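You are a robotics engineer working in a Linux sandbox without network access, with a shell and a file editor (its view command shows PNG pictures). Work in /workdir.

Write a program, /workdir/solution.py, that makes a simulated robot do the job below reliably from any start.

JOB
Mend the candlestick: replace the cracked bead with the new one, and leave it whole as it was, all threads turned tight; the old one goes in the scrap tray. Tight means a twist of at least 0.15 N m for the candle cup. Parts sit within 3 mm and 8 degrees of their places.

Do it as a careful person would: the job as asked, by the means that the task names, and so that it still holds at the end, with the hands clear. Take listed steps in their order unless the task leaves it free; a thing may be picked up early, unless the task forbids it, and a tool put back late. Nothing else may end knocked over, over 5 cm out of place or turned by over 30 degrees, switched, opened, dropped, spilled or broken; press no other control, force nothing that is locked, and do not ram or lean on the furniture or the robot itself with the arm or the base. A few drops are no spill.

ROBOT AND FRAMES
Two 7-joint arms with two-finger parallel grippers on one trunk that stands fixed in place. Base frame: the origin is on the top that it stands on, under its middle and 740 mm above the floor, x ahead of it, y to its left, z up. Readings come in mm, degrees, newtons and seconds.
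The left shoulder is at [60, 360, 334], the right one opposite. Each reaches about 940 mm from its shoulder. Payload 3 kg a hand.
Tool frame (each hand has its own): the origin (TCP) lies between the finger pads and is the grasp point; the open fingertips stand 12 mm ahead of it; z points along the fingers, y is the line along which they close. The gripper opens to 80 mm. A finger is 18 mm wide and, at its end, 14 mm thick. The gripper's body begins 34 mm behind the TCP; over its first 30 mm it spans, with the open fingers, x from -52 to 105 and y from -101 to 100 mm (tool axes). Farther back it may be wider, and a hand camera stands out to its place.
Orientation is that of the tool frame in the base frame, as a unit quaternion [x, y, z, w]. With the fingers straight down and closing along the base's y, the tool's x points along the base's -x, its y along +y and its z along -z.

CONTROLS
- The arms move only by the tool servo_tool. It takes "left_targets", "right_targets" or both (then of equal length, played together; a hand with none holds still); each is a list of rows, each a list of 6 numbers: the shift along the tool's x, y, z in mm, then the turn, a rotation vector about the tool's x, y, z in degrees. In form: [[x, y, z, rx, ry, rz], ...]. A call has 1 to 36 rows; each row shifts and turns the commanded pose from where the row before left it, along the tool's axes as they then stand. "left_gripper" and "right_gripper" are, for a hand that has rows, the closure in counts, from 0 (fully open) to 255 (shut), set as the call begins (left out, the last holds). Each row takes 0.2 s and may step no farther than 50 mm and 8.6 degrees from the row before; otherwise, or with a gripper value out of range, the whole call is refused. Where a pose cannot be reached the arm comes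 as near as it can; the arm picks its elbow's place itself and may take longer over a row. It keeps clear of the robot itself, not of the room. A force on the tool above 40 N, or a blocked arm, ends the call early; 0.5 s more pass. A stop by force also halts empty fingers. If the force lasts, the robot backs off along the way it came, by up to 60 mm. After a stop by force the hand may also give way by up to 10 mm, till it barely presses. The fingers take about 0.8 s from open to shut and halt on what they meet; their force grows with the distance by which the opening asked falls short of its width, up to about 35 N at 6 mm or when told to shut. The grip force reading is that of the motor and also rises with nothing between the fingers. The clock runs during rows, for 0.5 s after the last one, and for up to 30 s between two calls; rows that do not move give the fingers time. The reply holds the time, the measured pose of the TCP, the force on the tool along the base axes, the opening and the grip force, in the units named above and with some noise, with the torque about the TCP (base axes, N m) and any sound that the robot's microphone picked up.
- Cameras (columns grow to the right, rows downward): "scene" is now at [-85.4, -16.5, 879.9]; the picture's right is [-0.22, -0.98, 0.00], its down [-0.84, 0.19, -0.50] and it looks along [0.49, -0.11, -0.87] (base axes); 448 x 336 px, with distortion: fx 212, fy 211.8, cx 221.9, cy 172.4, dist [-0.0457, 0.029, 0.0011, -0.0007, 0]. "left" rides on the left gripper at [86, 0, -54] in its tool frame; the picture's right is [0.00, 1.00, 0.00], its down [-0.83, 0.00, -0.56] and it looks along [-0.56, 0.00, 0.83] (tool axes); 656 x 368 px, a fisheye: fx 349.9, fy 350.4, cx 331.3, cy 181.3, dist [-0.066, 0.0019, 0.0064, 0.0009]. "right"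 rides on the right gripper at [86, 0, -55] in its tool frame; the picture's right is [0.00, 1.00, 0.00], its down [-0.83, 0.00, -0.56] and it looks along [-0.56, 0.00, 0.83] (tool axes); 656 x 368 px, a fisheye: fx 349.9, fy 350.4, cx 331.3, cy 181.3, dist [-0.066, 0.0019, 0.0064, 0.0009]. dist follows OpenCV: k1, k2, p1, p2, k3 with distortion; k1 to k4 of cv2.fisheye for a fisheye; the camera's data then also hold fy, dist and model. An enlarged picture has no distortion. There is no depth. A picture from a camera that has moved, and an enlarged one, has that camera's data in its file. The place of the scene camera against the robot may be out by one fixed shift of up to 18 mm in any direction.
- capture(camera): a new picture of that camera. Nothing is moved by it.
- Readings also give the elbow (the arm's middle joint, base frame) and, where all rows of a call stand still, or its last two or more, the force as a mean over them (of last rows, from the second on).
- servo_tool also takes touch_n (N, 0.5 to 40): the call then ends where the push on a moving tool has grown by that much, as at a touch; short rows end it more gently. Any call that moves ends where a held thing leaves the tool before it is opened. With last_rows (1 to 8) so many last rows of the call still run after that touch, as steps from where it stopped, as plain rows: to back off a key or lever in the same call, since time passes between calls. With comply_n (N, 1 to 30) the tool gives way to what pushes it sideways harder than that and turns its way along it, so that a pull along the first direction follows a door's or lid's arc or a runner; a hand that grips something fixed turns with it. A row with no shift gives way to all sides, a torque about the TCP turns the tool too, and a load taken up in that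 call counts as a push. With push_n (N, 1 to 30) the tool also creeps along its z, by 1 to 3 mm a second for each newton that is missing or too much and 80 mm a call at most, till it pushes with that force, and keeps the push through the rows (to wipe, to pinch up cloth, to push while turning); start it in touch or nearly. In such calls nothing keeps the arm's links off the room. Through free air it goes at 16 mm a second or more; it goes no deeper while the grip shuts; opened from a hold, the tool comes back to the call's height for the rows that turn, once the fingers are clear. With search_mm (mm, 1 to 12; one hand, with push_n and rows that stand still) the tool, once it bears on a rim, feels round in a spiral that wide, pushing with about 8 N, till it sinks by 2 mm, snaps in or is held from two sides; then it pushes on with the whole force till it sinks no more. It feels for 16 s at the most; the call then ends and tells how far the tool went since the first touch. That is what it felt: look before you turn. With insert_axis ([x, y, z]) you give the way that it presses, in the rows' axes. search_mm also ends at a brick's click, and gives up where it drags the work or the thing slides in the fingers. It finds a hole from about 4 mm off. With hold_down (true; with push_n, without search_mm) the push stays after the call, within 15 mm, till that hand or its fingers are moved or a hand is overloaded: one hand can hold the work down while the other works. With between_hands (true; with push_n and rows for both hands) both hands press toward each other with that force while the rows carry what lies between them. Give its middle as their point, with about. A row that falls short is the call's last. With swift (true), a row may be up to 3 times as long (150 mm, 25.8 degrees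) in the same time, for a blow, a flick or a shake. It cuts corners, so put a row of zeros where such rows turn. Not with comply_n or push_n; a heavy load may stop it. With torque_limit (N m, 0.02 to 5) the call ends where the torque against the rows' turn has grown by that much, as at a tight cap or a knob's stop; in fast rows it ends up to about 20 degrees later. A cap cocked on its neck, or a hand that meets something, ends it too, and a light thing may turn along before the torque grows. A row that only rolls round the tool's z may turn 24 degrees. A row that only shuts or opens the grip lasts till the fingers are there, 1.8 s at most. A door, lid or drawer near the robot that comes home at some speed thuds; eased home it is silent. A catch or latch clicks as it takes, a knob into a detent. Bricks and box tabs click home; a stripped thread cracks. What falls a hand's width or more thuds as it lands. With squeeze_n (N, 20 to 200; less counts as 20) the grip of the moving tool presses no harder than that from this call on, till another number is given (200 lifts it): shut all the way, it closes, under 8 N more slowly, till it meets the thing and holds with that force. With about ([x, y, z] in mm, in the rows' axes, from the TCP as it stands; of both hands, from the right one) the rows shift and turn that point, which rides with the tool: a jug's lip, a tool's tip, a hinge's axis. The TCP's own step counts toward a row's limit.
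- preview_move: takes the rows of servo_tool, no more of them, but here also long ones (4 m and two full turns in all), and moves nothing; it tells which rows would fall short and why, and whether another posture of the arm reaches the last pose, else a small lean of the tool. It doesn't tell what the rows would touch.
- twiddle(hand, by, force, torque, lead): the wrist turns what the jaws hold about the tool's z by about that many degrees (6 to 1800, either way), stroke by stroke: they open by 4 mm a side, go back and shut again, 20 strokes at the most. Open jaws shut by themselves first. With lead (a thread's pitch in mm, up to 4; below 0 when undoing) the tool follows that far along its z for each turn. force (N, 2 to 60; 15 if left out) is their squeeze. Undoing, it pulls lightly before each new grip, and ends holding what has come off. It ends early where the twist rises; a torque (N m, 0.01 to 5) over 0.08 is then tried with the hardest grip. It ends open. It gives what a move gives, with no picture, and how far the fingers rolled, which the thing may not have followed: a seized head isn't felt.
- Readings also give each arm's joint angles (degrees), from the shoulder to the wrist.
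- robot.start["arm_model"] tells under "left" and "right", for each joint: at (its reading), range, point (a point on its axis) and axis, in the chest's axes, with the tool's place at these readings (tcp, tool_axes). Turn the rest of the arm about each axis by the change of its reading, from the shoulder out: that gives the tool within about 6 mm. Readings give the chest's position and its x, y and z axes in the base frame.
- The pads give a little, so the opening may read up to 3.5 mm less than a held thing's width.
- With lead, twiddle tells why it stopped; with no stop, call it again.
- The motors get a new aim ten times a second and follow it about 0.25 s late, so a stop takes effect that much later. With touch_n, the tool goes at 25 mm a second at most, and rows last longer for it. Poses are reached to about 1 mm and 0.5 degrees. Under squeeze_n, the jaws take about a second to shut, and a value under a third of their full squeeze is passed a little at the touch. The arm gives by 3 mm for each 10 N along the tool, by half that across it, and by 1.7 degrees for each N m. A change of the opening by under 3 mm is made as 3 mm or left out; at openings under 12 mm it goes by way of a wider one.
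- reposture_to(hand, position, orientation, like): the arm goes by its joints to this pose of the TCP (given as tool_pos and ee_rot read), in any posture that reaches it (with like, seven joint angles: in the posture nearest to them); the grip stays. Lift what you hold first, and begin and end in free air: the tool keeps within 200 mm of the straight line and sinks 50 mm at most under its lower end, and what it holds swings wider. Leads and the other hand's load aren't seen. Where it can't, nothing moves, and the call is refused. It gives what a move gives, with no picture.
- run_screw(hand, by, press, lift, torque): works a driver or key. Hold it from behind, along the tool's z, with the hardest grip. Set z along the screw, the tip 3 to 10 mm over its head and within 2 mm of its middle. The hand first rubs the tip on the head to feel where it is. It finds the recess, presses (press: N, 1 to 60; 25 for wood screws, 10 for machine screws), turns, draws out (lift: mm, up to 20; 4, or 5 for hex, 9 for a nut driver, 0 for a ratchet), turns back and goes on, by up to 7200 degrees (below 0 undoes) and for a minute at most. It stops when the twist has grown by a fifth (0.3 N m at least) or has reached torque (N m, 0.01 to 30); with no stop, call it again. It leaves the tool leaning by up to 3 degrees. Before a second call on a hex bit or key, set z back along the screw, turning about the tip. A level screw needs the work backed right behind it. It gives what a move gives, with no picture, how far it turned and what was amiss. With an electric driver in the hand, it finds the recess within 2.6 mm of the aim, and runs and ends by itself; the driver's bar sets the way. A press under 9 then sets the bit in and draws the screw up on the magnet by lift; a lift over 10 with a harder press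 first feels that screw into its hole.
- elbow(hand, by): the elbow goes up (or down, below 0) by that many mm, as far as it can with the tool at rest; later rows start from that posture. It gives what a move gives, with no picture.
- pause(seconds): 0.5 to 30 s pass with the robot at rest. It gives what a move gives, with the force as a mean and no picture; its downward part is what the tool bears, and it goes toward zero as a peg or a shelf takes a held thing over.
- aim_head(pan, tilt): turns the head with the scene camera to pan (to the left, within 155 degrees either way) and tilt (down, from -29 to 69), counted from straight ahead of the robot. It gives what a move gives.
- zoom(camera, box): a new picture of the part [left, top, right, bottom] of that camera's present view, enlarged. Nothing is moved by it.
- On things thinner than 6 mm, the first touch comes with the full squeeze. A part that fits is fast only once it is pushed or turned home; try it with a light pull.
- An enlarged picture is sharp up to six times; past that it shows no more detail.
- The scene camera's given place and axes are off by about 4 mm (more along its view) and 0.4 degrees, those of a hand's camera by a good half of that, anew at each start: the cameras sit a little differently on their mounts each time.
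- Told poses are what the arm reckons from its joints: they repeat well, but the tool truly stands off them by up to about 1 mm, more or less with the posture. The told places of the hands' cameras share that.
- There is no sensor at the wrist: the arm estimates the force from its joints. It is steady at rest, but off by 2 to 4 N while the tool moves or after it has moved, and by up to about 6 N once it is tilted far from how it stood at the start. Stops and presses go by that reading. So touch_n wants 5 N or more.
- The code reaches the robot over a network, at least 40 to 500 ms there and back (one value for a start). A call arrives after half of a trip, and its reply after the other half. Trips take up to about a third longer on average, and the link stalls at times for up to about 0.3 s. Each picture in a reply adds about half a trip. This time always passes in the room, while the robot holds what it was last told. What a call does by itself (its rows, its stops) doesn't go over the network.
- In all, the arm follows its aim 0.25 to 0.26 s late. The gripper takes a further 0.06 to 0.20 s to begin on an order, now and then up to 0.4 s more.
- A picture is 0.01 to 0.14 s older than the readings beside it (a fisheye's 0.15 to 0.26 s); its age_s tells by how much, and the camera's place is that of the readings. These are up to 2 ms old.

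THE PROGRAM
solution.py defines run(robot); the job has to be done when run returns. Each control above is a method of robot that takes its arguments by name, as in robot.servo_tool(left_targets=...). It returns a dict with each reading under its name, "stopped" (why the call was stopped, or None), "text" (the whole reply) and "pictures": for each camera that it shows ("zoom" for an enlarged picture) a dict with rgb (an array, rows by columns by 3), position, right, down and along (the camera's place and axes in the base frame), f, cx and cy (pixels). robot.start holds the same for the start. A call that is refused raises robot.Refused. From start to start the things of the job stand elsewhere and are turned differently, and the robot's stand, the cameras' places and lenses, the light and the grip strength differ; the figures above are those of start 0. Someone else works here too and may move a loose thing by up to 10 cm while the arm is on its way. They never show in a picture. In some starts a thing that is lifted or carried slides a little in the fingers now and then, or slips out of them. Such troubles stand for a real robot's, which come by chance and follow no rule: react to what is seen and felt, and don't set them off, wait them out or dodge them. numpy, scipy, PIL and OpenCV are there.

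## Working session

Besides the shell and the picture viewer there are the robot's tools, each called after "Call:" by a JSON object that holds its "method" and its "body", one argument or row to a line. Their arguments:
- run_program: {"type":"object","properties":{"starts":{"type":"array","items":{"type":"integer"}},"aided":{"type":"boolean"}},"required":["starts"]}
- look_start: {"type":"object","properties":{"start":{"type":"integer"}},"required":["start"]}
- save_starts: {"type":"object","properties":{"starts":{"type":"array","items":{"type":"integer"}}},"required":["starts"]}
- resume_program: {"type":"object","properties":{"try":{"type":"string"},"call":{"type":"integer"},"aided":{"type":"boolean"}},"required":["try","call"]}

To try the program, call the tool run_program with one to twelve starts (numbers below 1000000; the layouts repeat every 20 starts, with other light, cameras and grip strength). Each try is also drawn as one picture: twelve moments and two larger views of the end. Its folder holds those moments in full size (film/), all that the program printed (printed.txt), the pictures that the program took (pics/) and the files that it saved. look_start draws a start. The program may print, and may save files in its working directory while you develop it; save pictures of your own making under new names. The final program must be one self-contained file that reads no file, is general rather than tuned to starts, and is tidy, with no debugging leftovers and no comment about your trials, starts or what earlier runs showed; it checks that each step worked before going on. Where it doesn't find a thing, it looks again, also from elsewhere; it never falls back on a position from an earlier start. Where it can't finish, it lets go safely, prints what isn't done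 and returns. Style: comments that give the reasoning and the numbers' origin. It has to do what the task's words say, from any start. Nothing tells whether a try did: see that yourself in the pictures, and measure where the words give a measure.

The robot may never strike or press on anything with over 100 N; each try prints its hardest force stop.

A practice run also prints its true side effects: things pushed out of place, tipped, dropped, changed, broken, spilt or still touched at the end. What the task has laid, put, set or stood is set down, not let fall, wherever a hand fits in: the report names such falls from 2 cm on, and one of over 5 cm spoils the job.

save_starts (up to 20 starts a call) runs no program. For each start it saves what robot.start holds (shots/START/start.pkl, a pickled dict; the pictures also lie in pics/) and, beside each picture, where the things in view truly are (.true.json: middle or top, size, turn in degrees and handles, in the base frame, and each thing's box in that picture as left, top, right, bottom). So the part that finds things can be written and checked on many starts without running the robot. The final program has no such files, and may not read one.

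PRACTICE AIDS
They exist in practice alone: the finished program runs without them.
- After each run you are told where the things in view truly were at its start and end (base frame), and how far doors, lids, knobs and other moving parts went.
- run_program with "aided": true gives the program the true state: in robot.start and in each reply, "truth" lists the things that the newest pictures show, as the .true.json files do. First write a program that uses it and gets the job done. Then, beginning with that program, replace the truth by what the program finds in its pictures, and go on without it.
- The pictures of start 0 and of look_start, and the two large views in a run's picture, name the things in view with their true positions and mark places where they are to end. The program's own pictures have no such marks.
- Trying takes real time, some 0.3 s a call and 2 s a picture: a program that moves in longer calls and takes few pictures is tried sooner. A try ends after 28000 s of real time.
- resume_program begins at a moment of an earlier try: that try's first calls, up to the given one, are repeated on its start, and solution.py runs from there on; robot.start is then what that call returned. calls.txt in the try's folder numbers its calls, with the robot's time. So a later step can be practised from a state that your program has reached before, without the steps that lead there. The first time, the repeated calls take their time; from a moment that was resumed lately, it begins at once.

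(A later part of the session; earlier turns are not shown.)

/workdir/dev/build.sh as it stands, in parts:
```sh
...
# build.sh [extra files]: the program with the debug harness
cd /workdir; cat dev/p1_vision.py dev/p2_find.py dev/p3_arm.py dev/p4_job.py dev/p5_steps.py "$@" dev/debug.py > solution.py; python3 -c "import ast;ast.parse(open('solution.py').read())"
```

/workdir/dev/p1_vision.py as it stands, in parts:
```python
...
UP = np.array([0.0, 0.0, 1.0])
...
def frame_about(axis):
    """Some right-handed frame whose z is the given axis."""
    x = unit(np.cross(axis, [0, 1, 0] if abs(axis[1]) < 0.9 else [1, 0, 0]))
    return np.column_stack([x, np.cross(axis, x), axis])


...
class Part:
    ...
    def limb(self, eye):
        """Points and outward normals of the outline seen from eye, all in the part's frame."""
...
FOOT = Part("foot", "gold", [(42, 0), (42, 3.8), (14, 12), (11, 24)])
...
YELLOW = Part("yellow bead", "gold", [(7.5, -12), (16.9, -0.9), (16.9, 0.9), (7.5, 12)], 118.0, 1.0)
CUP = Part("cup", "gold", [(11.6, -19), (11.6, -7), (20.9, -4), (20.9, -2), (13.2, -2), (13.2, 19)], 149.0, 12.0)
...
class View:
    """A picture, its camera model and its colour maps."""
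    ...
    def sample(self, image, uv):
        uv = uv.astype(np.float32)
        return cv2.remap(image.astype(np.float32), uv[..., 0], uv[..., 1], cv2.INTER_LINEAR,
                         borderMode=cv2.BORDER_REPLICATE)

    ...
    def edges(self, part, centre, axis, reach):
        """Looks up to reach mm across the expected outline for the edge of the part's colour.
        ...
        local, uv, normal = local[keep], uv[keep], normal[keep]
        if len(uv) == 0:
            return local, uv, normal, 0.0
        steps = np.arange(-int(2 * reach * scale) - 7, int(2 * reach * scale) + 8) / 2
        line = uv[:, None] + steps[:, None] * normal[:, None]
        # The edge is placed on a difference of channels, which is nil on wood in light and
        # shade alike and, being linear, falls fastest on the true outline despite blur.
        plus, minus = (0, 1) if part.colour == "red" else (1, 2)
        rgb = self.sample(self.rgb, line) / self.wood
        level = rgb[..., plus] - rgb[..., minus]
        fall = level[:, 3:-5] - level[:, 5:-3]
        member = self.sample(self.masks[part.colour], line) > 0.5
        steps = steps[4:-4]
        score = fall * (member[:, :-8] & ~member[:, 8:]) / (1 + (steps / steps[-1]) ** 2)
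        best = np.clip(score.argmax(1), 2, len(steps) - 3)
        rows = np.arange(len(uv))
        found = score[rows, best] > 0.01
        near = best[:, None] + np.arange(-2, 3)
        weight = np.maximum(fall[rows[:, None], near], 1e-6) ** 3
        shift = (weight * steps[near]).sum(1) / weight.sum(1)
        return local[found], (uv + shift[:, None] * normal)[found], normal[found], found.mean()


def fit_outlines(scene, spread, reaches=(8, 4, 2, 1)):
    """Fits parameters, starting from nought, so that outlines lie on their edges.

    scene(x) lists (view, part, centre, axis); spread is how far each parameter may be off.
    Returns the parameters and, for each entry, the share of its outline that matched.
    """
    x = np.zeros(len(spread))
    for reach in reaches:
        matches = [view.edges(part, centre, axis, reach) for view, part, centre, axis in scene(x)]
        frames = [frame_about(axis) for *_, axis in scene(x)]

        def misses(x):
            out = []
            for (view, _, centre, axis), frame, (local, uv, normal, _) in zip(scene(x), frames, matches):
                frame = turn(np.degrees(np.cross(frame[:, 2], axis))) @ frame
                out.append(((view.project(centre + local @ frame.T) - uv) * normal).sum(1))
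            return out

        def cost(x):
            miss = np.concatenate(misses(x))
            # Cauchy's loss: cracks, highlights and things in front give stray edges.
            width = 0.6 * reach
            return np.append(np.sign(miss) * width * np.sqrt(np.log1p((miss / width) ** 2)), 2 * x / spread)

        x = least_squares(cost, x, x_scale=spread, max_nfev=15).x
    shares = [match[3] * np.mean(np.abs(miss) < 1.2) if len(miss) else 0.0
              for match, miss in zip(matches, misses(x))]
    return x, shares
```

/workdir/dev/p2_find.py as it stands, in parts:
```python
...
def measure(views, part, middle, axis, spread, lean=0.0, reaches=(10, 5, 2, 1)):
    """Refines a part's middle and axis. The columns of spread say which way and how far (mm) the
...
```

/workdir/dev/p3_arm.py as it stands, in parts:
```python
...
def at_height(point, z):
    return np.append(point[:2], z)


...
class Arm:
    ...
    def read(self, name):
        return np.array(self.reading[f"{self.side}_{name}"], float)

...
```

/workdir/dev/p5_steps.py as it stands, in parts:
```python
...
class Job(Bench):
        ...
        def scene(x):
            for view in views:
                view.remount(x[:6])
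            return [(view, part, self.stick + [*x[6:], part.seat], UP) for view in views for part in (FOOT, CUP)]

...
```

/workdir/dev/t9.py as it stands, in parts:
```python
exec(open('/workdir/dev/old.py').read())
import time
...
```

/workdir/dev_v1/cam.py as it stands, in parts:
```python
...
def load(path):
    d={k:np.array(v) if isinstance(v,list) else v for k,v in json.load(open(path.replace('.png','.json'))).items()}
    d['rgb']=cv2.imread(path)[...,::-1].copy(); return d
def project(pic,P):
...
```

```bash
cd /workdir && for s in 3 17; do head -62 runs/015_start$s/printed.txt | sed 's/\.0\b//g' | awk '/pause \[/{sub(/.*\] \[/,"["); printf "   P%s\n",$0; next}{printf "\n%s",$0}' | grep -v '^$' | cut -c1-150; done
```

```text
R [ 33.7 -18.4 -80.   95.3 -18.3  84.3  -0.9] [  33.9 -475.1  638. ] [ 359.  -840.1  503.7] [ 0.04613025 -0.05109006 -0.99762809]
open 15.1 [231.5 -48.9 160.6] h-60 [0.4 0.1 0.3] [-0.26 -0.13 -0.09] F[231, -49, 70] y119 t0 rel 0 
grip 17.1 [231.3 -48.7 160.6] h-60 [-0.6  1.1  0.6] [-0.2  -0.13 -0.1 ] F[231, -49, 70] y119 t0 rel 0 
press 18.3 [231.6 -49.4 160.6] h-60.2 [-3.6  7.6 22.3] [-0.05  0.04 -0.2 ] F[231, -49, 70] y120 t0 rel 0 
loosened 21.1 [231.1 -50.  160.3] h10 [-4.   6.  18.4] [-0.02 -0.35 -0.19] F[231, -50, 70] y120 t0 rel 70 
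unpress 22.4 [231.1 -49.2 159.9] h9.9 [-1.5 -1.2  0.1] [-0.19 -0.31 -0.18] F[231, -49, 70] y120 t0 rel 70 
open 23.9 [231.1 -49.1 160.3] h9.9 [-1.2  0.   0.2] [ 0.   -0.34 -0.26] F[231, -49, 70] y120 t0 rel 70 
open 29.5 [231.1 -49.5 160.8] h29.9 [-1.   0.  -0.2] [ 0.19 -0.29 -0.11] F[231, -49, 70] y120 t0 rel 70 
grip 31.5 [231.1 -49.5 160.8] h29.9 [-1.3 -0.6 -0.1] [ 0.19 -0.31 -0.11] F[231, -49, 70] y120 t0 rel 70 
press 32.7 [231.3 -49.9 160.4] h29.8 [-1.3  3.9 18.9] [ 0.25 -0.42 -0.18] F[231, -49, 70] y120 t0 rel 68 
  pause 34 [231.4 -50.  160.4] h29.8 [-1.1  3.8 18.7] [ 0.24 -0.43 -0.18] F[231, -49, 70] y120 t0 rel 68 
plain 35.3 [231.5 -49.9 160.5] h23.8 [-1.6  4.5 18. ] [ 0.03 -0.17 -0.21] F[231, -49, 70] y120 t0 rel 62    P[ 0.03 -0.18 -0.21]
plain 38 [231.5 -50.  160.4] h18 [-1.   5.1 18.1] [-0.17  0.18 -0.28] F[231, -50, 70] y120 t0 rel 56    P[-0.17  0.18 -0.28]
plain 40.6 [231.5 -50.1 160.4] h12.3 [-1.2  5.  18.6] [-0.11  0.06 -0.04] F[231, -50, 70] y120 t0 rel 50    P[-0.11  0.08 -0.05]
plain 43.3 [231.5 -50.3 160.4] h5.9 [-1.9  5.6 18.3] [-0.57 -0.1  -0.22] F[231, -50, 70] y120 t0 rel 44    P[-0.56 -0.12 -0.21]
plain 46 [231.5 -50.4 160.3] h-0.1 [-1.8  5.1 18.2] [-0.05 -0.15 -0.05] F[231, -50, 70] y119 t0 rel 39    P[-0.05 -0.15 -0.03]
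plain 48.7 [231.6 -50.6 160.2] h-5.8 [-3.9  4.4 19.6] [-0.19 -0.02 -0.05] F[231, -50, 70] y119 t0 rel 33    P[-0.18 -0.02 -0.05]
plain 51.4 [231.6 -50.5 160.1] h-12.1 [-2.6  1.4 17.2] [-0.38  0.08 -0.04] F[232, -50, 70] y119 t0 rel 27    P[-0.35  0.11 -0.06]
plain 53.9 [231.6 -50.5 160.1] h-18 [-2.9  1.4 18.2] [-0.16  0.12 -0.03] F[232, -50, 70] y119 t0 rel 21    P[-0.14  0.12 -0.03]
plain 56.7 [231.6 -50.6 160. ] h-24.1 [-2.8  1.8 17.8] [-0.15  0.07 -0.14] F[232, -50, 70] y119 t0 rel 15    P[-0.13  0.07 -0.14]
plain 59.3 [231.6 -50.5 160. ] h-29.7 [ 0.   0.9 17.1] [ 0.12  0.12 -0.28] F[232, -50, 70] y119 t0 rel 9    P[ 0.11  0.14 -0.29]
plain 62 [231.6 -50.6 159.9] h-35.8 [-3.8  1.3 17.3] [ 0.12  0.2  -0.09] F[232, -50, 70] y119 t0 rel 3    P[ 0.14  0.2  -0.1 ]
plain 64.6 [231.6 -50.6 159.8] h-41.8 [-3.5 -0.3 16.9] [0.31 0.07 0.06] F[232, -50, 70] y119 t0 rel -3    P[0.28 0.08 0.03]
plain 67.3 [232.  -50.8 159.7] h-47.7 [-0.8  0.9 17. ] [-0.26  0.09  0.02] F[232, -50, 70] y118 t0 rel -8    P[-0.28  0.08 -0.04]
plain 69.9 [232.1 -50.8 159.8] h-53.5 [-1.8  0.2 16.4] [ 0.13 -0.09  0.04] F[232, -50, 70] y118 t0 rel -13    P[ 0.14 -0.08  0.  ]
loosened 74.1 [232.6 -50.7 159.9] h15.9 [-0.7  0.5 17.8] [ 0.   -0.2  -0.07] F[232, -50, 70] y118 t0 rel 56 
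unpress 76.2 [230.4 -48.6 159.8] h16 [-0.3 -0.7  0.7] [ 0.13 -0.2  -0.01] F[230, -48, 70] y120 t0 rel 54 
open 78.4 [230.6 -49.4 160.4] h16 [-0.6 -0.7  0.6] [ 0.17 -0.21  0.04] F[230, -48, 70] y120 t0 rel 53 
open 82.3 [229.9 -48.  161.1] h29.8 [-0.7 -0.4  0.9] [ 0.11 -0.01 -0.13] F[230, -48, 70] y120 t0 rel 53 
grip 83.9 [230.1 -47.8 160.8] h29.8 [-0.5 -0.2  1. ] [ 0.1   0.   -0.11] F[230, -48, 70] y120 t0 rel 53 
press 85.6 [230.7 -48.2 159.2] h29.7 [-4.2  6.3 23.3] [ 0.24 -0.37 -0.3 ] F[230, -48, 70] y120 t0 rel 53 
  pause 87 [230.7 -48.2 159.2] h29.7 [-4.   6.3 23.6] [ 0.28 -0.34 -0.29] F[230, -48, 70] y120 t0 rel 53 
push_n 88.2 [230.6 -48.6 159.3] h24.2 [-1.7  7.3 27.7] [ 0.16  0.16 -0.14] F[230, -48, 70] y120 t0 rel 48    P[ 0.14  0.15 -0.16]
push_n 90.8 [230.6 -48.6 159.2] h18.1 [-2.2  6.9 24.8] [ 0.32 -0.25 -0.13] F[230, -48, 70] y120 t0 rel 42    P[ 0.33 -0.24 -0.16]
push_n 93.4 [230.6 -48.6 159.1] h12.1 [-0.5  3.4 24. ] [ 0.27  0.07 -0.11] F[230, -48, 70] y120 t0 rel 36    P[ 0.25  0.07 -0.13]
push_n 96 [230.5 -48.9 159.2] h6 [-3.5  6.4 24.7] [-0.12 -0.01 -0.29] F[230, -48, 70] y120 t0 rel 30    P[-0.11  0.01 -0.31]
push_n 98.6 [230.5 -49.  159.2] h0.2 [-3.8  3.4 25.3] [ 0.05  0.2  -0.19] F[230, -48, 70] y120 t0 rel 24    P[ 0.07  0.21 -0.2 ]
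push_n 101.3 [230.5 -49.1 159.2] h-6 [-4.7  3.5 26.3] [ 0.04  0.15 -0.27] F[231, -48, 70] y120 t0 rel 18    P[ 0.06  0.14 -0.29]
push_n 103.9 [230.6 -49.2 159.1] h-11.8 [-4.8  3.7 26.5] [-0.06 -0.13 -0.12] F[231, -48, 70] y120 t0 rel 12    P[-0.07 -0.11 -0.14]
push_n 106.5 [230.6 -49.3 159.1] h-17.8 [-4.6  4.7 26.7] [-0.33 -0.15 -0.08] F[231, -48, 70] y120 t0 rel 6    P[-0.32 -0.14 -0.11]
R [ 33.8 -18.4 -79.9  95.2 -18.5  84.5  -1. ] [  33.9 -475.   638.1] [ 359.6 -839.   504.4] [ 0.04253447 -0.04948859 -0.99786858]
open 15.1 [ 221.8 -220.5  161.7] h-60 [-0.8  0.9 -0.8] [-0.27 -0.02  0.06] F[222, -221, 70] y136 t0 rel 0 
grip 16.5 [ 221.9 -220.6  161.6] h-60 [ 0.8  0.2 -0.6] [-0.37  0.06  0.07] F[222, -220, 70] y136 t0 rel 0 
press 17.8 [ 222.  -220.9  161.5] h-60 [-1.6  8.4 17.5] [-0.18  0.12  0.05] F[222, -221, 70] y136 t0 rel 0 
loosened 20.7 [ 222.  -221.7  161.8] h9.9 [-1.5  5.  13.5] [-0.1  -0.22  0.06] F[222, -221, 70] y136 t0 rel 70 
unpress 22 [ 221.8 -221.3  161.7] h10 [-0.4  0.  -1.8] [-0.2  -0.28  0.03] F[222, -221, 70] y136 t0 rel 70 
open 23.4 [ 221.9 -221.3  161.6] h10 [-1.9  0.8 -1.5] [-0.18 -0.2   0.03] F[222, -221, 70] y136 t0 rel 70 
open 26.3 [ 221.8 -220.8  160.9] h30.1 [-0.7  1.4 -1.1] [-0.15 -0.03  0.19] F[222, -221, 70] y136 t0 rel 70 
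grip 27.7 [ 221.9 -221.1  160.8] h29.9 [-2.1 -0.3 -0.2] [-0.03 -0.08  0.22] F[222, -221, 70] y136 t0 rel 70 
press 29 [ 222.  -221.3  160.8] h29.9 [-4.2  4.4 15.8] [ 0.09 -0.04  0.15] F[222, -221, 70] y136 t0 rel 70 
  pause 30.4 [ 221.9 -221.4  160.8] h29.9 [-4.2  4.1 15.8] [ 0.08 -0.06  0.16] F[222, -221, 70] y136 t0 rel 70 
plain 31.7 [ 221.9 -221.4  160.8] h24.1 [-3.2  4.9 14.7] [-0.15  0.22 -0.02] F[222, -221, 70] y136 t0 rel 64    P[-0.16  0.16 -0.01]
plain 34.3 [ 222.  -221.5  160.7] h18 [-3.5  3.8 15.1] [ 0.    0.12 -0.01] F[222, -221, 70] y136 t0 rel 58    P[ 0.    0.1  -0.01]
plain 37 [ 222.3 -221.7  160.6] h12 [-4.4  4.5 14.9] [-0.24 -0.11 -0.08] F[222, -221, 70] y136 t0 rel 53    P[-0.22 -0.11 -0.1 ]
plain 39.6 [ 222.4 -221.8  160.6] h5.9 [-2.3  4.2 15.5] [-0.07  0.11  0.07] F[223, -221, 70] y136 t0 rel 47    P[-0.07  0.08  0.03]
plain 42.4 [ 222.5 -221.8  160.5] h-0 [-2.8  4.1 16. ] [-0.1   0.17  0.03] F[223, -221, 70] y136 t0 rel 41    P[-0.07  0.17  0.03]
plain 45 [ 222.6 -221.9  160.5] h-6 [-3.2  5.1 15.6] [-0.18  0.29 -0.06] F[223, -221, 70] y136 t0 rel 35    P[-0.16  0.26 -0.09]
plain 47.6 [ 222.7 -221.9  160.5] h-12 [-3.9  6.  16.7] [-0.21  0.11 -0.1 ] F[223, -221, 70] y136 t0 rel 29    P[-0.21  0.08 -0.12]
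plain 50.3 [ 222.7 -221.8  160.4] h-18.2 [-3.6  2.9 14.1] [-0.09  0.19 -0.03] F[223, -221, 70] y136 t0 rel 23    P[-0.05  0.2  -0.04]
plain 52.9 [ 222.7 -221.8  160.3] h-24.1 [-1.3  2.2 12.9] [-0.2   0.14 -0.02] F[223, -221, 70] y136 t0 rel 17    P[-0.19  0.16 -0.04]
plain 55.4 [ 222.7 -221.9  160.3] h-30 [-1.3  4.3 14.2] [-0.49  0.12 -0.01] F[223, -222, 70] y136 t0 rel 11    P[-0.46  0.1  -0.03]
plain 58 [ 222.7 -221.9  160.3] h-36 [-2.7  4.2 12.6] [-0.33  0.05  0.02] F[223, -222, 70] y135 t0 rel 6    P[-0.3   0.07  0.  ]
plain 60.8 [ 222.7 -222.   160.2] h-41.9 [-0.6  1.7 12.8] [-0.05  0.08  0.17] F[223, -222, 70] y135 t0 rel 1    P[0.   0.09 0.15]
plain 63.3 [ 222.8 -222.   160.2] h-47.8 [-0.6  1.9 12.7] [-0.09  0.19  0.14] F[223, -222, 70] y135 t0 rel -5    P[-0.09  0.17  0.1 ]
plain 66.1 [ 223.1 -222.   160.1] h-53.7 [-0.4  1.6 12.9] [-0.11  0.08  0.21] F[223, -222, 70] y135 t0 rel -8    P[-0.08  0.07  0.14]
loosened 70.3 [ 222.7 -222.   160.2] h16 [-1.1  2.4 13. ] [-0.04  0.02  0.06] F[223, -222, 70] y135 t0 rel 61 
unpress 71.6 [ 221.9 -220.9  160.4] h16 [ 0.5 -1.7 -0.3] [-0.32  0.12  0.06] F[223, -221, 70] y134 t0 rel 62 
open 72.8 [ 221.8 -221.2  161.4] h16 [-0.7  0.6 -0.6] [-0.15  0.01  0.16] F[223, -221, 70] y134 t0 rel 62 
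open 78 [ 222.9 -221.1  161.1] h29.8 [ 0.5  1.2 -0.1] [-0.08 -0.03  0.06] F[223, -221, 70] y134 t0 rel 62 
grip 79.5 [ 222.6 -221.3  161. ] h29.8 [-0.6  0.4 -0.3] [-0.08 -0.06  0.04] F[223, -221, 70] y134 t0 rel 62 
press 81.2 [ 222.5 -221.6  160.9] h29.7 [-3.8  9.4 26.3] [ 0.11 -0.07  0.04] F[223, -221, 70] y134 t0 rel 62 
  pause 82.5 [ 222.5 -221.7  160.9] h29.7 [-3.8  9.2 26.2] [ 0.09 -0.07  0.05] F[223, -221, 70] y134 t0 rel 62 
push_n 83.7 [ 223.  -222.7  160.8] h23.7 [-5.1  8.5 27.1] [-0.05 -0.17 -0.02] F[223, -221, 70] y134 t0 rel 56    P[-0.11 -0.21 -0.01]
push_n 86.3 [ 222.8 -222.2  160.6] h17.8 [-4.8  6.3 25.9] [-0.05  0.01  0.07] F[223, -221, 70] y134 t0 rel 50    P[-0.06  0.03  0.04]
push_n 88.9 [ 222.8 -222.2  160.5] h11.9 [-4.7  6.5 25.4] [-0.15 -0.01  0.04] F[223, -221, 70] y134 t0 rel 44    P[-0.18 -0.03  0.03]
push_n 91.5 [ 222.8 -222.3  160.4] h5.7 [-4.8  7.2 27.4] [-0.01 -0.02 -0.05] F[223, -221, 70] y134 t0 rel 38    P[ 0.   -0.02 -0.03]
push_n 94.2 [ 222.8 -222.3  160.3] h-0.3 [-5.5  5.4 25.2] [-0.11 -0.18 -0.09] F[223, -222, 70] y134 t0 rel 32    P[-0.08 -0.17 -0.11]
push_n 96.9 [ 222.8 -222.4  160.4] h-6.2 [-4.6  6.4 26.6] [-0.32  0.05 -0.14] F[223, -222, 70] y134 t0 rel 27    P[-0.31  0.09 -0.18]
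push_n 99.5 [ 222.8 -222.5  160.3] h-12.3 [-5.2  5.9 26.1] [-0.12  0.13 -0.13] F[223, -222, 70] y134 t0 rel 20    P[-0.11  0.13 -0.14]
push_n 102.1 [ 222.9 -222.7  160.3] h-18.1 [-4.4  6.3 25.4] [-0.37  0.23 -0.14] F[223, -222, 70] y134 t0 rel 15    P[-0.37  0.2  -0.18]
```

```bash
cd /workdir
grep -v "veto\| clasp \| plan " runs/013_start1/log.txt | cut -c1-170 | sed 's/Y\[.*//' | awk '$1>=300 || /pick new|SETBACK|mount/' | head -70; cat dev/cam.py | head -40
```

```text
16 15.3 mount [1.00 1.26 1.26 -0.01 0.21 0.19 -2.77 0.52] [0.69 0.73 0.78 0.52 0.69 0.74 0.72 0.80] || F[257,-63,70]y81 C[257,-63,149]y81 
162 202.6 pick new bead [301.41 -309.01 18.95] [0.00 0.00 1.00] 0.89 || F[255,-61,70]y88 C[321,-180,19]y-11 
164 206.5 pick new bead [301.12 -308.99 19.62] [0.00 0.00 1.00] 0.29 || F[255,-61,70]y88 C[321,-180,19]y-11 
164 206.5 SETBACK the new bead is not where it lay || F[255,-61,70]y88 C[321,-180,19]y-11 
176 218.6 pick new bead [300.89 -308.92 19.56] [0.00 0.00 1.00] 0.99 || F[255,-61,70]y88 C[321,-180,19]y-11 
178 222.6 pick new bead [300.71 -308.97 20.01] [0.00 0.00 1.00] 0.47 || F[255,-61,70]y88 C[321,-180,19]y-11 
305 379.2 on_rod cup [-0.01 -0.07 149.77] 0.81 || F[253,-59,70]y76 C[253,-59,150]y-43 
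313 389.7 on_rod cup [-0.01 -0.05 149.04] 0.82 || F[254,-60,70]y74 C[254,-60,149]y170 
319 401.8 turned -76.88 -0.09 -0.16 [-1.10 -0.30 -0.80] stopped in row 23 (left hand): the torque grew by the amount asked; the commande || F[257,-62,70]y70 C[257,-62,149
321 404.1 step -80.51 0.07 [1.70 4.10 19.30] None || F[259,-63,70]y67 C[259,-63,149]y0 
322 405.1 step -84.42 0.11 [0.80 1.70 21.40] None || F[259,-63,70]y65 C[259,-63,149]y-4 
323 406.1 step -88.00 0.10 [-0.30 0.30 22.10] None || F[259,-64,70]y64 C[259,-64,149]y-7 
324 407.1 step -92.11 0.16 [0.10 1.40 25.20] None || F[259,-64,70]y64 C[259,-64,149]y-11 
325 408.0 step -95.85 0.21 [-0.40 0.10 21.50] None || F[259,-64,70]y64 C[259,-64,149]y-14 
326 409.0 step -99.98 0.30 [-1.00 -1.50 21.20] None || F[258,-64,70]y62 C[258,-64,149]y-16 
332 415.7 offset -0.08 || F[258,-64,70]y62 C[258,-64,149]y-17 
333 415.7 on_rod cup [-0.03 0.09 147.58] 0.31 || F[258,-64,70]y62 C[258,-64,149]y-17 
333 415.7 twist 0.30 149.04 || F[258,-64,70]y62 C[258,-64,149]y-17 
336 417.9 sight cracked bead [301.13 130.41 19.96] [0.00 0.00 1.00] 0.85 || F[258,-64,70]y62 C[258,-64,149]y-17 
339 420.2 on_rod cup [-0.00 0.10 147.04] 0.17 || F[258,-64,70]y62 C[258,-64,149]y-17 
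342 421.4 on_rod cup [0.00 0.09 146.94] 0.26 || F[258,-64,70]y62 C[258,-64,149]y-17 
342 421.4 SETBACK the cup is not on the rod || F[258,-64,70]y62 C[258,-64,149]y-17 
347 427.0 on_rod cup [0.01 0.03 148.84] 0.77 || F[258,-64,70]y62 C[258,-64,149]y-17 
350 428.2 on_rod cup [0.01 0.01 148.95] 0.75 || F[258,-64,70]y62 C[258,-64,149]y-17 
355 433.8 on_rod cup [0.00 -0.11 149.01] 0.80 || F[258,-64,70]y62 C[258,-64,149]y-17 
361 441.4 turned 68.02 -0.07 -0.04 [-2.30 0.70 0.70] stopped in row 4 (left hand): the torque grew by the amount asked; the commanded || F[259,-67,70]y42 C[259,-67,149]y-
363 443.8 step 64.26 -0.05 [-0.60 7.80 21.80] None || F[262,-67,70]y38 C[262,-68,149]y-42 
364 444.7 step 60.53 0.23 [0.10 -0.60 18.90] None || F[262,-69,70]y35 C[262,-69,149]y-46 
365 445.7 step 56.88 0.28 [-0.10 0.00 21.60] None || F[262,-70,70]y33 C[262,-70,149]y-50 
366 446.7 step 52.57 0.30 [-0.10 -0.60 22.30] None || F[261,-70,70]y31 C[261,-70,149]y-54 
367 447.7 step 48.50 0.19 [-1.30 -3.20 21.30] None || F[261,-70,70]y28 C[261,-70,149]y-58 
368 448.6 step 44.85 0.25 [-2.90 0.10 22.70] None || F[261,-69,70]y25 C[261,-69,149]y-61 
374 455.3 offset -0.02 || F[260,-70,70]y24 C[260,-70,149]y-62 
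375 455.3 on_rod cup [-0.08 -0.15 148.63] 0.63 || F[260,-70,70]y24 C[260,-70,149]y-62 
375 455.3 twist 0.27 148.63 || F[260,-70,70]y24 C[260,-70,149]y-62 
378 457.8 sight cracked bead [300.51 129.69 19.98] [0.00 0.00 1.00] 0.82 || F[260,-70,70]y24 C[260,-70,149]y-62 
381 460.2 on_rod cup [0.01 0.07 148.80] 0.74 || F[260,-70,70]y24 C[260,-70,149]y-62 
import numpy as np, cv2, json, pickle
def load(path):
    d={k:np.array(v) if isinstance(v,list) else v for k,v in json.load(open(path.replace('.png','.json'))).items()}
    d['rgb']=cv2.imread(path)[...,::-1].copy(); return d
def project(pic,P):
    P=np.asarray(P,float)-pic['position']
    x,y,z=P@pic['right'],P@pic['down'],P@pic['along']
    m=pic.get('model')
    if m=='fisheye':
        r=np.hypot(x,y)+1e-9; t=np.arctan2(r,z); k=pic['dist']; t2=t*t
        s=t*(1+t2*(k[0]+t2*(k[1]+t2*(k[2]+t2*k[3]))))/r; x,y=x*s,y*s
    else:
        x,y=x/z,y/z
        if m=='radial':
            k1,k2,p1,p2,k3=pic['dist']; r2=x*x+y*y; s=1+r2*(k1+r2*(k2+r2*k3))
            x,y=x*s+2*p1*x*y+p2*(r2+2*x*x),y*s+p1*(r2+2*y*y)+2*p2*x*y
    return np.stack([pic['cx']+pic['f']*x,pic['cy']+pic.get('fy',pic['f'])*y],-1)
def rectify(pic,c,w,z0,z1,s=5,grid=True):
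    d=np.array([c[0],c[1],0])-pic['position']*[1,1,0]; d/=np.linalg.norm(d); e=np.array([d[1],-d[0],0])
    u=np.arange(-w*s,w*s+1)/s; z=np.arange(z1*s,z0*s-1,-1)/s
    P=np.array([c[0],c[1],0])+u[None,:,None]*e+z[:,None,None]*np.array([0,0,1.])
    m=project(pic,P).astype(np.float32); im=cv2.remap(pic['rgb'][...,::-1],m[...,0],m[...,1],cv2.INTER_CUBIC)
    if grid:
        for zz in range(int(np.ceil(z0/10)*10),z1+1,10):
            y=int((z1-zz)*s); im[min(y,im.shape[0]-1),::3]=0; cv2.putText(im,str(zz),(0,y-2),0,.4,(0,0,0))
        for uu in range(-int(w/10)*10,w+1,10): im[::3,int((uu+w)*s)]=0
    return im
```

```bash
cd /workdir && ls runs/013_start1/pics | grep png | tail -22 | tr '\n' ' '; cat > dev/lib.py <<'EOF'
import sys,glob,json,numpy as np,cv2
sys.path.insert(0,'/workdir/dev')
from cam import load
def log(*a): pass
for f in ('p1_vision','p2_find','p3_arm','p4_job'): exec(open(f'/workdir/dev/{f}.py').read())
def pic(run,n): return load(f'/workdir/runs/{run}/pics/{n:03d}_left.png')
def pics(run): return sorted(int(f.split('/')[-1].split('_')[0]) for f in glob.glob(f'/workdir/runs/{run}/pics/*_left.png'))
def mount_of(run):
    l=[l for l in open(f'/workdir/runs/{run}/log.txt') if ' mount ' in l][-1]
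    return np.array(l.split('[')[1].split(']')[0].split(),float)[:6]
def draw(view,items,s=2,reach=2):
    im=cv2.resize(view.picture['rgb'][...,::-1],None,fx=s,fy=s,interpolation=cv2.INTER_CUBIC)
    for part,c,a in items:
        fr=frame_about(a); loc,_=part.limb((view.eye-c)@fr)
        for u in view.project(c+loc@fr.T): cv2.circle(im,tuple(np.round((u+.5)*s-.5).astype(int)),0,(255,0,0),-1)
        _,uv,_,_=view.edges(part,c,a,reach)
        for u in uv: cv2.circle(im,tuple(np.round((u+.5)*s-.5).astype(int)),0,(0,255,0),-1)
    return im
EOF
cat > /tmp/a.py <<'EOF'
exec(open('/workdir/dev/lib.py').read())
run='013_start1'; m=mount_of(run); ns=pics(run)
wood=View(pic(run,ns[1])).wood
ims=[]
for n in ns[-13:-6]:
    v=View(pic(run,n),wood,m)
    out=[]
    for g,re in (((254,-60,0),(4,2,1)),((254,-60,0),(10,5,2,1)),((258.5,-64.5,0),(4,2,1))):
        p,_,s=measure([v],FOOT,np.array(g,float),UP,np.diag([30,30,0]),reaches=re); out.append((p.round(1)[:2].tolist(),round(s,2)))
    print(n,v.eye.round(),out)
    ims.append(draw(v,[(FOOT,p,UP),(CUP,at_height(p,149),UP)])[:, 300:1000])
cv2.imwrite('/tmp/a.png',np.hstack(ims[1:3]))
EOF
python3 /tmp/a.py
```

```text
271_left.png 275_left.png 280_left.png 288_left.png 293_left.png 302_left.png 311_left.png 319_left.png 328_left.png 336_left.png 345_left.png 354_left.png 375_left.png 378_left.png 381_left.png 384_left.png 389_left.png 392_left.png 398_left.png 418_left.png 422_left.png 425_left.png 336 [178. -94. 217.] [([253.6, -59.4], np.float64(0.71)), ([253.6, -59.4], np.float64(0.71)), ([253.7, -59.4], np.float64(0.71))]
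345 [175. -93. 216.] [([253.0, -59.1], np.float64(0.7)), ([252.9, -59.1], np.float64(0.7)), ([253.1, -59.1], np.float64(0.7))]
354 [175. -93. 214.] [([254.2, -59.6], np.float64(0.7)), ([254.2, -59.6], np.float64(0.7)), ([254.2, -59.6], np.float64(0.7))]
375 [338. -43. 214.] [([257.6, -64.2], np.float64(0.81)), ([257.7, -64.2], np.float64(0.81)), ([257.7, -64.2], np.float64(0.81))]
378 [372. 173. 248.] [([256.2, -63.7], np.float64(0.65)), ([256.2, -63.7], np.float64(0.66)), ([256.3, -63.7], np.float64(0.66))]
381 [340. -50. 249.] [([257.7, -64.4], np.float64(0.78)), ([257.7, -64.5], np.float64(0.78)), ([257.7, -64.5], np.float64(0.78))]
384 [341. -50. 248.] [([257.9, -63.7], np.float64(0.78)), ([257.9, -63.7], np.float64(0.78)), ([257.9, -63.7], np.float64(0.78))]
```

View /tmp/a.png

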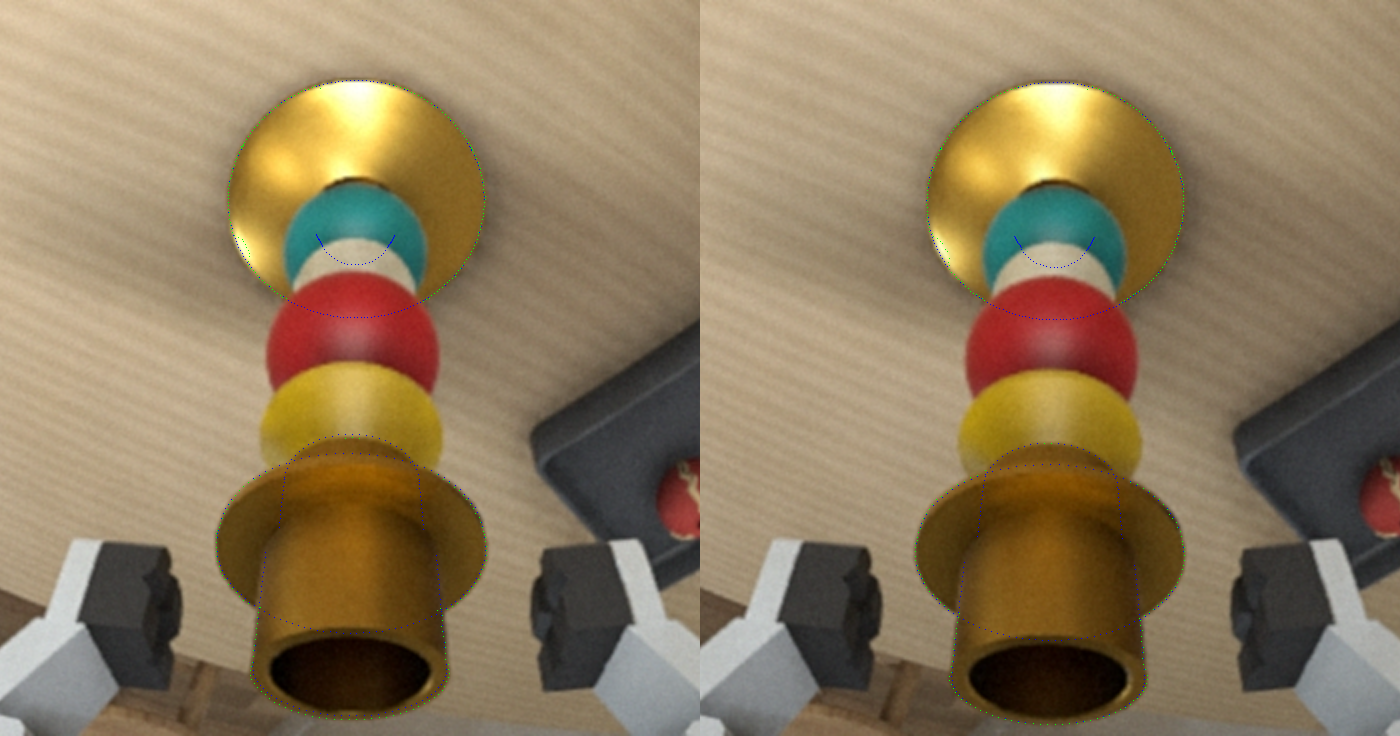

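```bash
cd /workdir && cat > /tmp/a.py <<'EOF'
exec(open('/workdir/dev/lib.py').read())
run='013_start1'; m=mount_of(run); ns=pics(run)
wood=View(pic(run,ns[1])).wood
ims=[]
for n in (375,381):
    v=View(pic(run,n),wood,m)
    p,_,s=measure([v],FOOT,np.array([258.,-64,0]),UP,np.diag([30,30,0]),reaches=(4,2,1))
    print(p,s,measure([v],CUP,at_height(p,149),UP,np.diag([.15,.15,3]),reaches=(5,2,1)),measure([v],CUP,at_height(p,149),UP,np.diag([3,3,.1]),reaches=(5,2,1)),measure([v],CUP,at_height(p,149),UP,np.diag([3,3,3]),reaches=(5,2,1)))
    ims.append(draw(v,[(FOOT,p,UP),(CUP,at_height(p,149),UP),(YELLOW,at_height(p,118),UP)],3)[:, 650:1350])
cv2.imwrite('/tmp/b.png',np.hstack(ims))
EOF
python3 /tmp/a.py
```

```text
[257.67418283 -64.23048828   0.        ] 0.8053097345132744 (array([257.64136337, -64.13846649, 147.59555164]), array([0., 0., 1.]), np.float64(0.3148148148148148)) (array([257.78167502, -64.0721168 , 148.99509422]), array([0., 0., 1.]), np.float64(0.37662337662337664)) (array([255.33758336, -64.142169  , 146.51982827]), array([0., 0., 1.]), np.float64(0.44785276073619634))
[257.7123021  -64.45613901   0.        ] 0.7787610619469026 (array([257.70854345, -64.35934629, 147.0611139 ]), array([0., 0., 1.]), np.float64(0.16666666666666666)) (array([258.21216406, -63.85619853, 148.99753243]), array([0., 0., 1.]), np.float64(0.36912751677852346)) (array([254.03272621, -63.48404839, 144.00182728]), array([0., 0., 1.]), np.float64(0.47058823529411764))
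```

View /tmp/b.png

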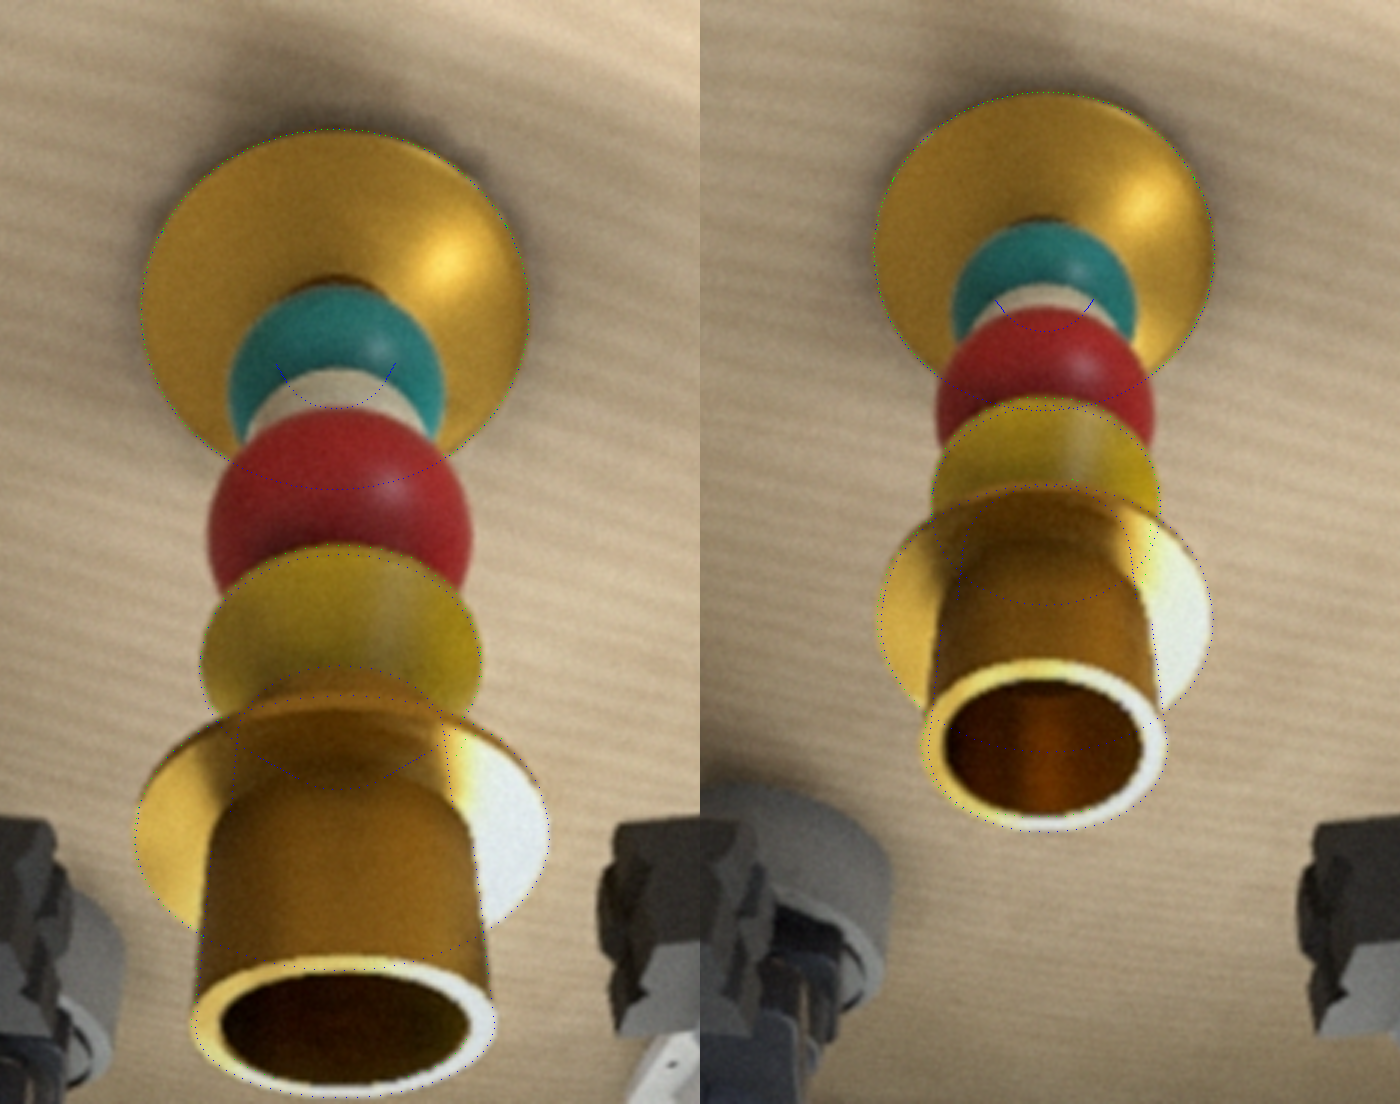

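```bash
cd /workdir && cat > /tmp/a.py <<'EOF'
exec(open('/workdir/dev/lib.py').read())
for run in ('011_start0','011_start1','011_start2','011_start3','013_start1','013_start3','013_start12','013_start17'):
    ns=pics(run); wood=View(pic(run,ns[1])).wood
    tops=[]; woods=[]
    for n in ns[::3]:
        v=View(pic(run,n),wood)
        w=(np.abs(v.warm)+np.abs(v.golden)<0.08)
        tops.append(np.percentile(v.rgb[...,1],99.9)); woods.append(np.percentile(v.rgb[...,1][w],[50,99]))
    woods=np.array(woods)
    print(run,wood.round(),'top',np.percentile(tops,[0,50,100]).round(),'wood50',np.percentile(woods[:,0],[0,50,100]).round(),'wood99',np.percentile(woods[:,1],[0,50,100]).round())
v=View(pic('013_start1',375),wood)
print(v.rgb[278,255:405:3].astype(int).tolist())
EOF
python3 /tmp/a.py
```

```text
011_start0 [147. 121.  91.] top [228. 246. 255.] wood50 [109. 124. 144.] wood99 [145. 160. 175.]
011_start1 [150. 132. 104.] top [187. 244. 255.] wood50 [108. 133. 145.] wood99 [134. 173. 189.]
011_start2 [157. 141. 112.] top [186. 234. 254.] wood50 [103. 128. 146.] wood99 [120. 164. 175.]
011_start3 [156. 137. 108.] top [193. 227. 250.] wood50 [107. 133. 142.] wood99 [122. 163. 171.]
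013_start1 [188. 167. 136.] top [185. 243. 255.] wood50 [113. 135. 162.] wood99 [139. 182. 208.]
013_start3 [179. 158. 128.] top [222. 237. 254.] wood50 [ 96. 147. 171.] wood99 [145. 182. 206.]
013_start12 [202. 170. 132.] top [242. 253. 255.] wood50 [128. 165. 183.] wood99 [179. 199. 221.]
013_start17 [178. 147. 110.] top [220. 254. 255.] wood50 [138. 163. 180.] wood99 [162. 193. 214.]
[[179, 160, 132], [181, 162, 133], [193, 165, 99], [207, 171, 76], [209, 172, 77], [210, 175, 77], [212, 175, 78], [214, 178, 81], [211, 176, 78], [210, 173, 76], [183, 148, 68], [74, 50, 12], [61, 39, 11], [62, 40, 8], [67, 42, 7], [72, 43, 5], [81, 50, 8], [85, 52, 7], [91, 57, 10], [97, 60, 10], [100, 63, 10], [104, 67, 14], [104, 67, 13], [104, 69, 13], [106, 70, 15], [106, 69, 16], [107, 69, 15], [107, 70, 13], [114, 76, 17], [118, 77, 17], [120, 79, 17], [124, 80, 16], [128, 84, 19], [129, 84, 17], [131, 87, 20], [130, 88, 24], [129, 88, 29], [124, 86, 29], [119, 84, 31], [131, 108, 63], [215, 218, 203], [224, 233, 232], [225, 232, 234], [223, 231, 233], [222, 231, 233], [224, 232, 234], [225, 232, 235], [226, 233, 233], [211, 205, 187], [200, 179, 144]]
```

```bash
cd /workdir && cp -r dev dev_v2 && python3 - <<'EOF'
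import re
p='dev/p1_vision.py'; s=open(p).read()
old=s[s.index("        rgb = self.sample(self.rgb, line) / self.wood\n"):s.index("        steps = steps[4:-4]")]
new='''        rgb = self.sample(self.rgb, line)
        level = rgb[..., plus] / self.wood[plus] - rgb[..., minus] / self.wood[minus]
        member = self.sample(self.masks[part.colour], line) > 0.5
        if part.colour == "gold":  # brass glares white, at 225 or more; what is whiter than the background is the part too
            glare = np.clip((rgb[..., 1] - np.maximum(205, rgb[:, -1:, 1] + 15)) / 20, 0, 1)
            level, member = level + (0.6 - level) * glare, member | (glare > 0)
        fall = level[:, 3:-5] - level[:, 5:-3]
'''
s=s.replace(old,new)
s=s.replace('''    shares = [match[3] * np.mean(np.abs(miss) < 1.2) if len(miss) else 0.0
              for match, miss in zip(matches, misses(x))]
    return x, shares''','''    shares = []
    for (view, _, centre, _), match, miss in zip(scene(x), matches, misses(x)):
        # An edge matches within 1.2 pixels or, close up, within the 0.6 mm to which the profiles are true.
        slack = max(1.2, 0.6 * view.picture["f"] / np.linalg.norm(centre - view.eye))
        shares.append(match[3] * np.mean(np.abs(miss) < slack) if len(miss) else 0.0)
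    return x, shares''')
open(p,'w').write(s)
EOF
cat > /tmp/a.py <<'EOF'
import sys
src=open('/workdir/dev/lib.py').read()
A={};B={}
exec(src.replace("/workdir/dev/{f}","/workdir/dev_v2/{f}"),A); exec(src,B)
import numpy as np
for run,g in (('013_start1',(257,-63)),('013_start3',(235,-57))):
    ns=A['pics'](run); m=A['mount_of'](run); wood=A['View'](A['pic'](run,ns[1])).wood
    for n in ns[1:12]+ns[-12:]:
        out=[]
        for M in (A,B):
            v=M['View'](M['pic'](run,n),wood,m); UP=M['UP']
            p,_,s=M['measure']([v],M['FOOT'],np.array([*g,0.]),UP,np.diag([30,30,0]),reaches=(20,10,4,2,1))
            c,_,t=M['measure']([v],M['CUP'],M['at_height'](p,151),UP,np.diag([.15,.15,3]),reaches=(5,2,1))
            out.append(f"{p[0]:.1f} {p[1]:.1f} {s:.2f} | {c[2]:.2f} {t:.2f}")
        print(run,n,v.eye.round(),*out,sep='   ')
EOF
python3 /tmp/a.py
```

```text
013_start1   7   [200.  -3. 249.]   256.8 -62.7 0.67 | 148.86 0.77   256.9 -62.7 0.78 | 148.75 0.78
013_start1   11   [170. -58. 249.]   256.8 -62.4 0.69 | 148.88 0.74   257.1 -62.3 0.77 | 148.69 0.75
013_start1   13   [303.  -0. 250.]   256.5 -62.4 0.78 | 149.73 0.67   256.4 -62.4 0.78 | 149.67 0.82
013_start1   16   [ 287. -145.  250.]   256.6 -62.4 0.69 | 148.77 0.74   256.6 -62.3 0.78 | 148.74 0.74
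013_start1   18   [ 292. -140.  215.]   256.6 -62.6 0.72 | 149.04 0.80   256.6 -62.6 0.81 | 149.03 0.80
013_start1   24   [ 290. -139.  215.]   256.6 -62.3 0.73 | 149.04 0.38   256.6 -62.3 0.81 | 149.04 0.46
013_start1   28   [ 290. -140.  249.]   256.4 -62.4 0.68 | 148.63 0.74   256.5 -62.3 0.77 | 148.57 0.74
013_start1   34   [ 291. -138.  215.]   256.6 -62.2 0.73 | 149.12 0.76   256.7 -62.2 0.81 | 149.11 0.78
013_start1   44   [ 290. -138.  216.]   256.5 -61.2 0.73 | 149.81 0.79   256.6 -61.2 0.80 | 149.79 0.80
013_start1   54   [ 291. -138.  217.]   256.4 -61.0 0.72 | 150.62 0.78   256.4 -61.0 0.81 | 150.63 0.79
013_start1   61   [ 290. -138.  217.]   256.4 -61.1 0.72 | 151.47 0.79   256.4 -61.1 0.81 | 151.45 0.79
013_start1   345   [175. -93. 216.]   252.9 -59.1 0.70 | 149.77 0.82   253.1 -59.0 0.81 | 149.68 0.82
013_start1   354   [175. -93. 214.]   254.1 -59.6 0.70 | 149.05 0.83   254.3 -59.5 0.75 | 148.97 0.83
013_start1   375   [338. -43. 214.]   257.7 -64.2 0.81 | 147.61 0.31   257.7 -64.2 0.81 | 148.65 0.64
013_start1   378   [372. 173. 248.]   256.3 -63.7 0.66 | 148.80 0.34   256.4 -63.7 0.74 | 148.92 0.34
013_start1   381   [340. -50. 249.]   257.7 -64.5 0.78 | 147.72 0.17   257.7 -64.5 0.78 | 148.34 0.66
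013_start1   384   [341. -50. 248.]   257.9 -63.7 0.78 | 146.93 0.27   257.9 -63.7 0.78 | 148.65 0.71
013_start1   389   [ 325. -112.  249.]   257.8 -63.9 0.77 | 148.82 0.77   257.8 -63.8 0.73 | 148.84 0.77
013_start1   392   [ 326. -113.  249.]   257.7 -63.9 0.78 | 148.97 0.75   257.8 -63.8 0.76 | 148.98 0.76
013_start1   398   [181. -98. 215.]   257.8 -63.9 0.70 | 149.01 0.80   258.0 -63.8 0.78 | 148.94 0.81
013_start1   418   [182. -38. 213.]   260.5 -69.6 0.73 | 148.63 0.62   260.6 -69.6 0.81 | 148.55 0.63
013_start1   422   [216. 131. 247.]   258.6 -69.1 0.64 | 151.00 0.00   258.8 -69.3 0.74 | 151.00 0.00
013_start1   425   [180. -39. 249.]   260.8 -69.7 0.69 | 148.82 0.74   261.1 -69.7 0.78 | 148.66 0.73
013_start3   7   [175.  23. 246.]   231.6 -49.6 0.63 | 148.99 0.67   231.7 -49.6 0.71 | 148.89 0.75
013_start3   11   [142. -32. 246.]   231.6 -49.8 0.73 | 148.92 0.73   231.7 -49.8 0.73 | 148.83 0.75
013_start3   14   [278.  21. 246.]   231.5 -49.6 0.80 | 149.12 0.61   231.5 -49.6 0.80 | 149.12 0.75
013_start3   16   [ 257. -123.  246.]   231.3 -49.8 0.67 | 149.04 0.78   231.3 -49.8 0.78 | 149.03 0.78
013_start3   19   [ 264. -128.  212.]   231.3 -49.6 0.72 | 148.96 0.77   231.4 -49.5 0.81 | 148.91 0.78
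013_start3   23   [ 262. -128.  212.]   230.7 -49.6 0.72 | 149.00 0.40   230.7 -49.5 0.82 | 148.93 0.41
013_start3   28   [ 263. -129.  246.]   230.8 -50.0 0.68 | 148.88 0.74   230.9 -49.9 0.79 | 148.85 0.74
013_start3   34   [ 262. -129.  213.]   230.6 -49.7 0.72 | 149.14 0.76   230.6 -49.6 0.81 | 149.10 0.77
013_start3   43   [ 262. -128.  213.]   230.6 -50.0 0.71 | 149.97 0.79   230.7 -49.8 0.79 | 149.93 0.78
013_start3   53   [ 262. -128.  214.]   231.5 -52.1 0.72 | 150.57 0.78   231.5 -52.0 0.79 | 150.53 0.78
013_start3   64   [ 263. -131.  215.]   232.1 -53.0 0.71 | 151.26 0.80   232.2 -52.9 0.81 | 151.23 0.81
013_start3   453   [159. -93. 216.]   237.6 -61.8 0.67 | 151.98 0.79   237.7 -61.7 0.70 | 151.91 0.81
013_start3   461   [159. -95. 215.]   238.0 -63.4 0.66 | 151.13 0.83   238.1 -63.3 0.70 | 151.08 0.83
013_start3   470   [160. -95. 214.]   238.0 -64.9 0.68 | 150.43 0.82   238.2 -64.8 0.71 | 150.34 0.82
013_start3   476   [161. -97. 212.]   239.7 -65.5 0.66 | 149.66 0.78   239.8 -65.4 0.69 | 149.63 0.79
013_start3   483   [162. -98. 213.]   240.9 -65.9 0.66 | 149.45 0.80   241.0 -65.8 0.69 | 149.40 0.80
013_start3   503   [307. -15. 211.]   241.9 -65.8 0.81 | 148.66 0.43   241.9 -65.8 0.81 | 149.01 0.71
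013_start3   506   [ 164. -100.  211.]   241.7 -66.0 0.67 | 148.81 0.81   241.8 -66.0 0.68 | 148.76 0.81
013_start3   524   [182. -10. 210.]   244.5 -68.9 0.68 | 148.71 0.78   244.6 -68.9 0.79 | 148.62 0.79
013_start3   526   [ 166. -100.  210.]   244.6 -69.1 0.66 | 148.68 0.77   244.7 -69.0 0.69 | 148.64 0.79
013_start3   547   [177. -24. 210.]   247.5 -74.5 0.71 | 148.50 0.71   247.7 -74.5 0.78 | 148.40 0.72
013_start3   569   [250. 267. 349.]   247.7 -74.7 0.63 | 149.06 0.59   248.1 -74.9 0.73 | 149.00 0.58
013_start3   572   [181. -24. 246.]   247.6 -74.5 0.67 | 148.77 0.76   247.8 -74.5 0.78 | 148.65 0.76
```

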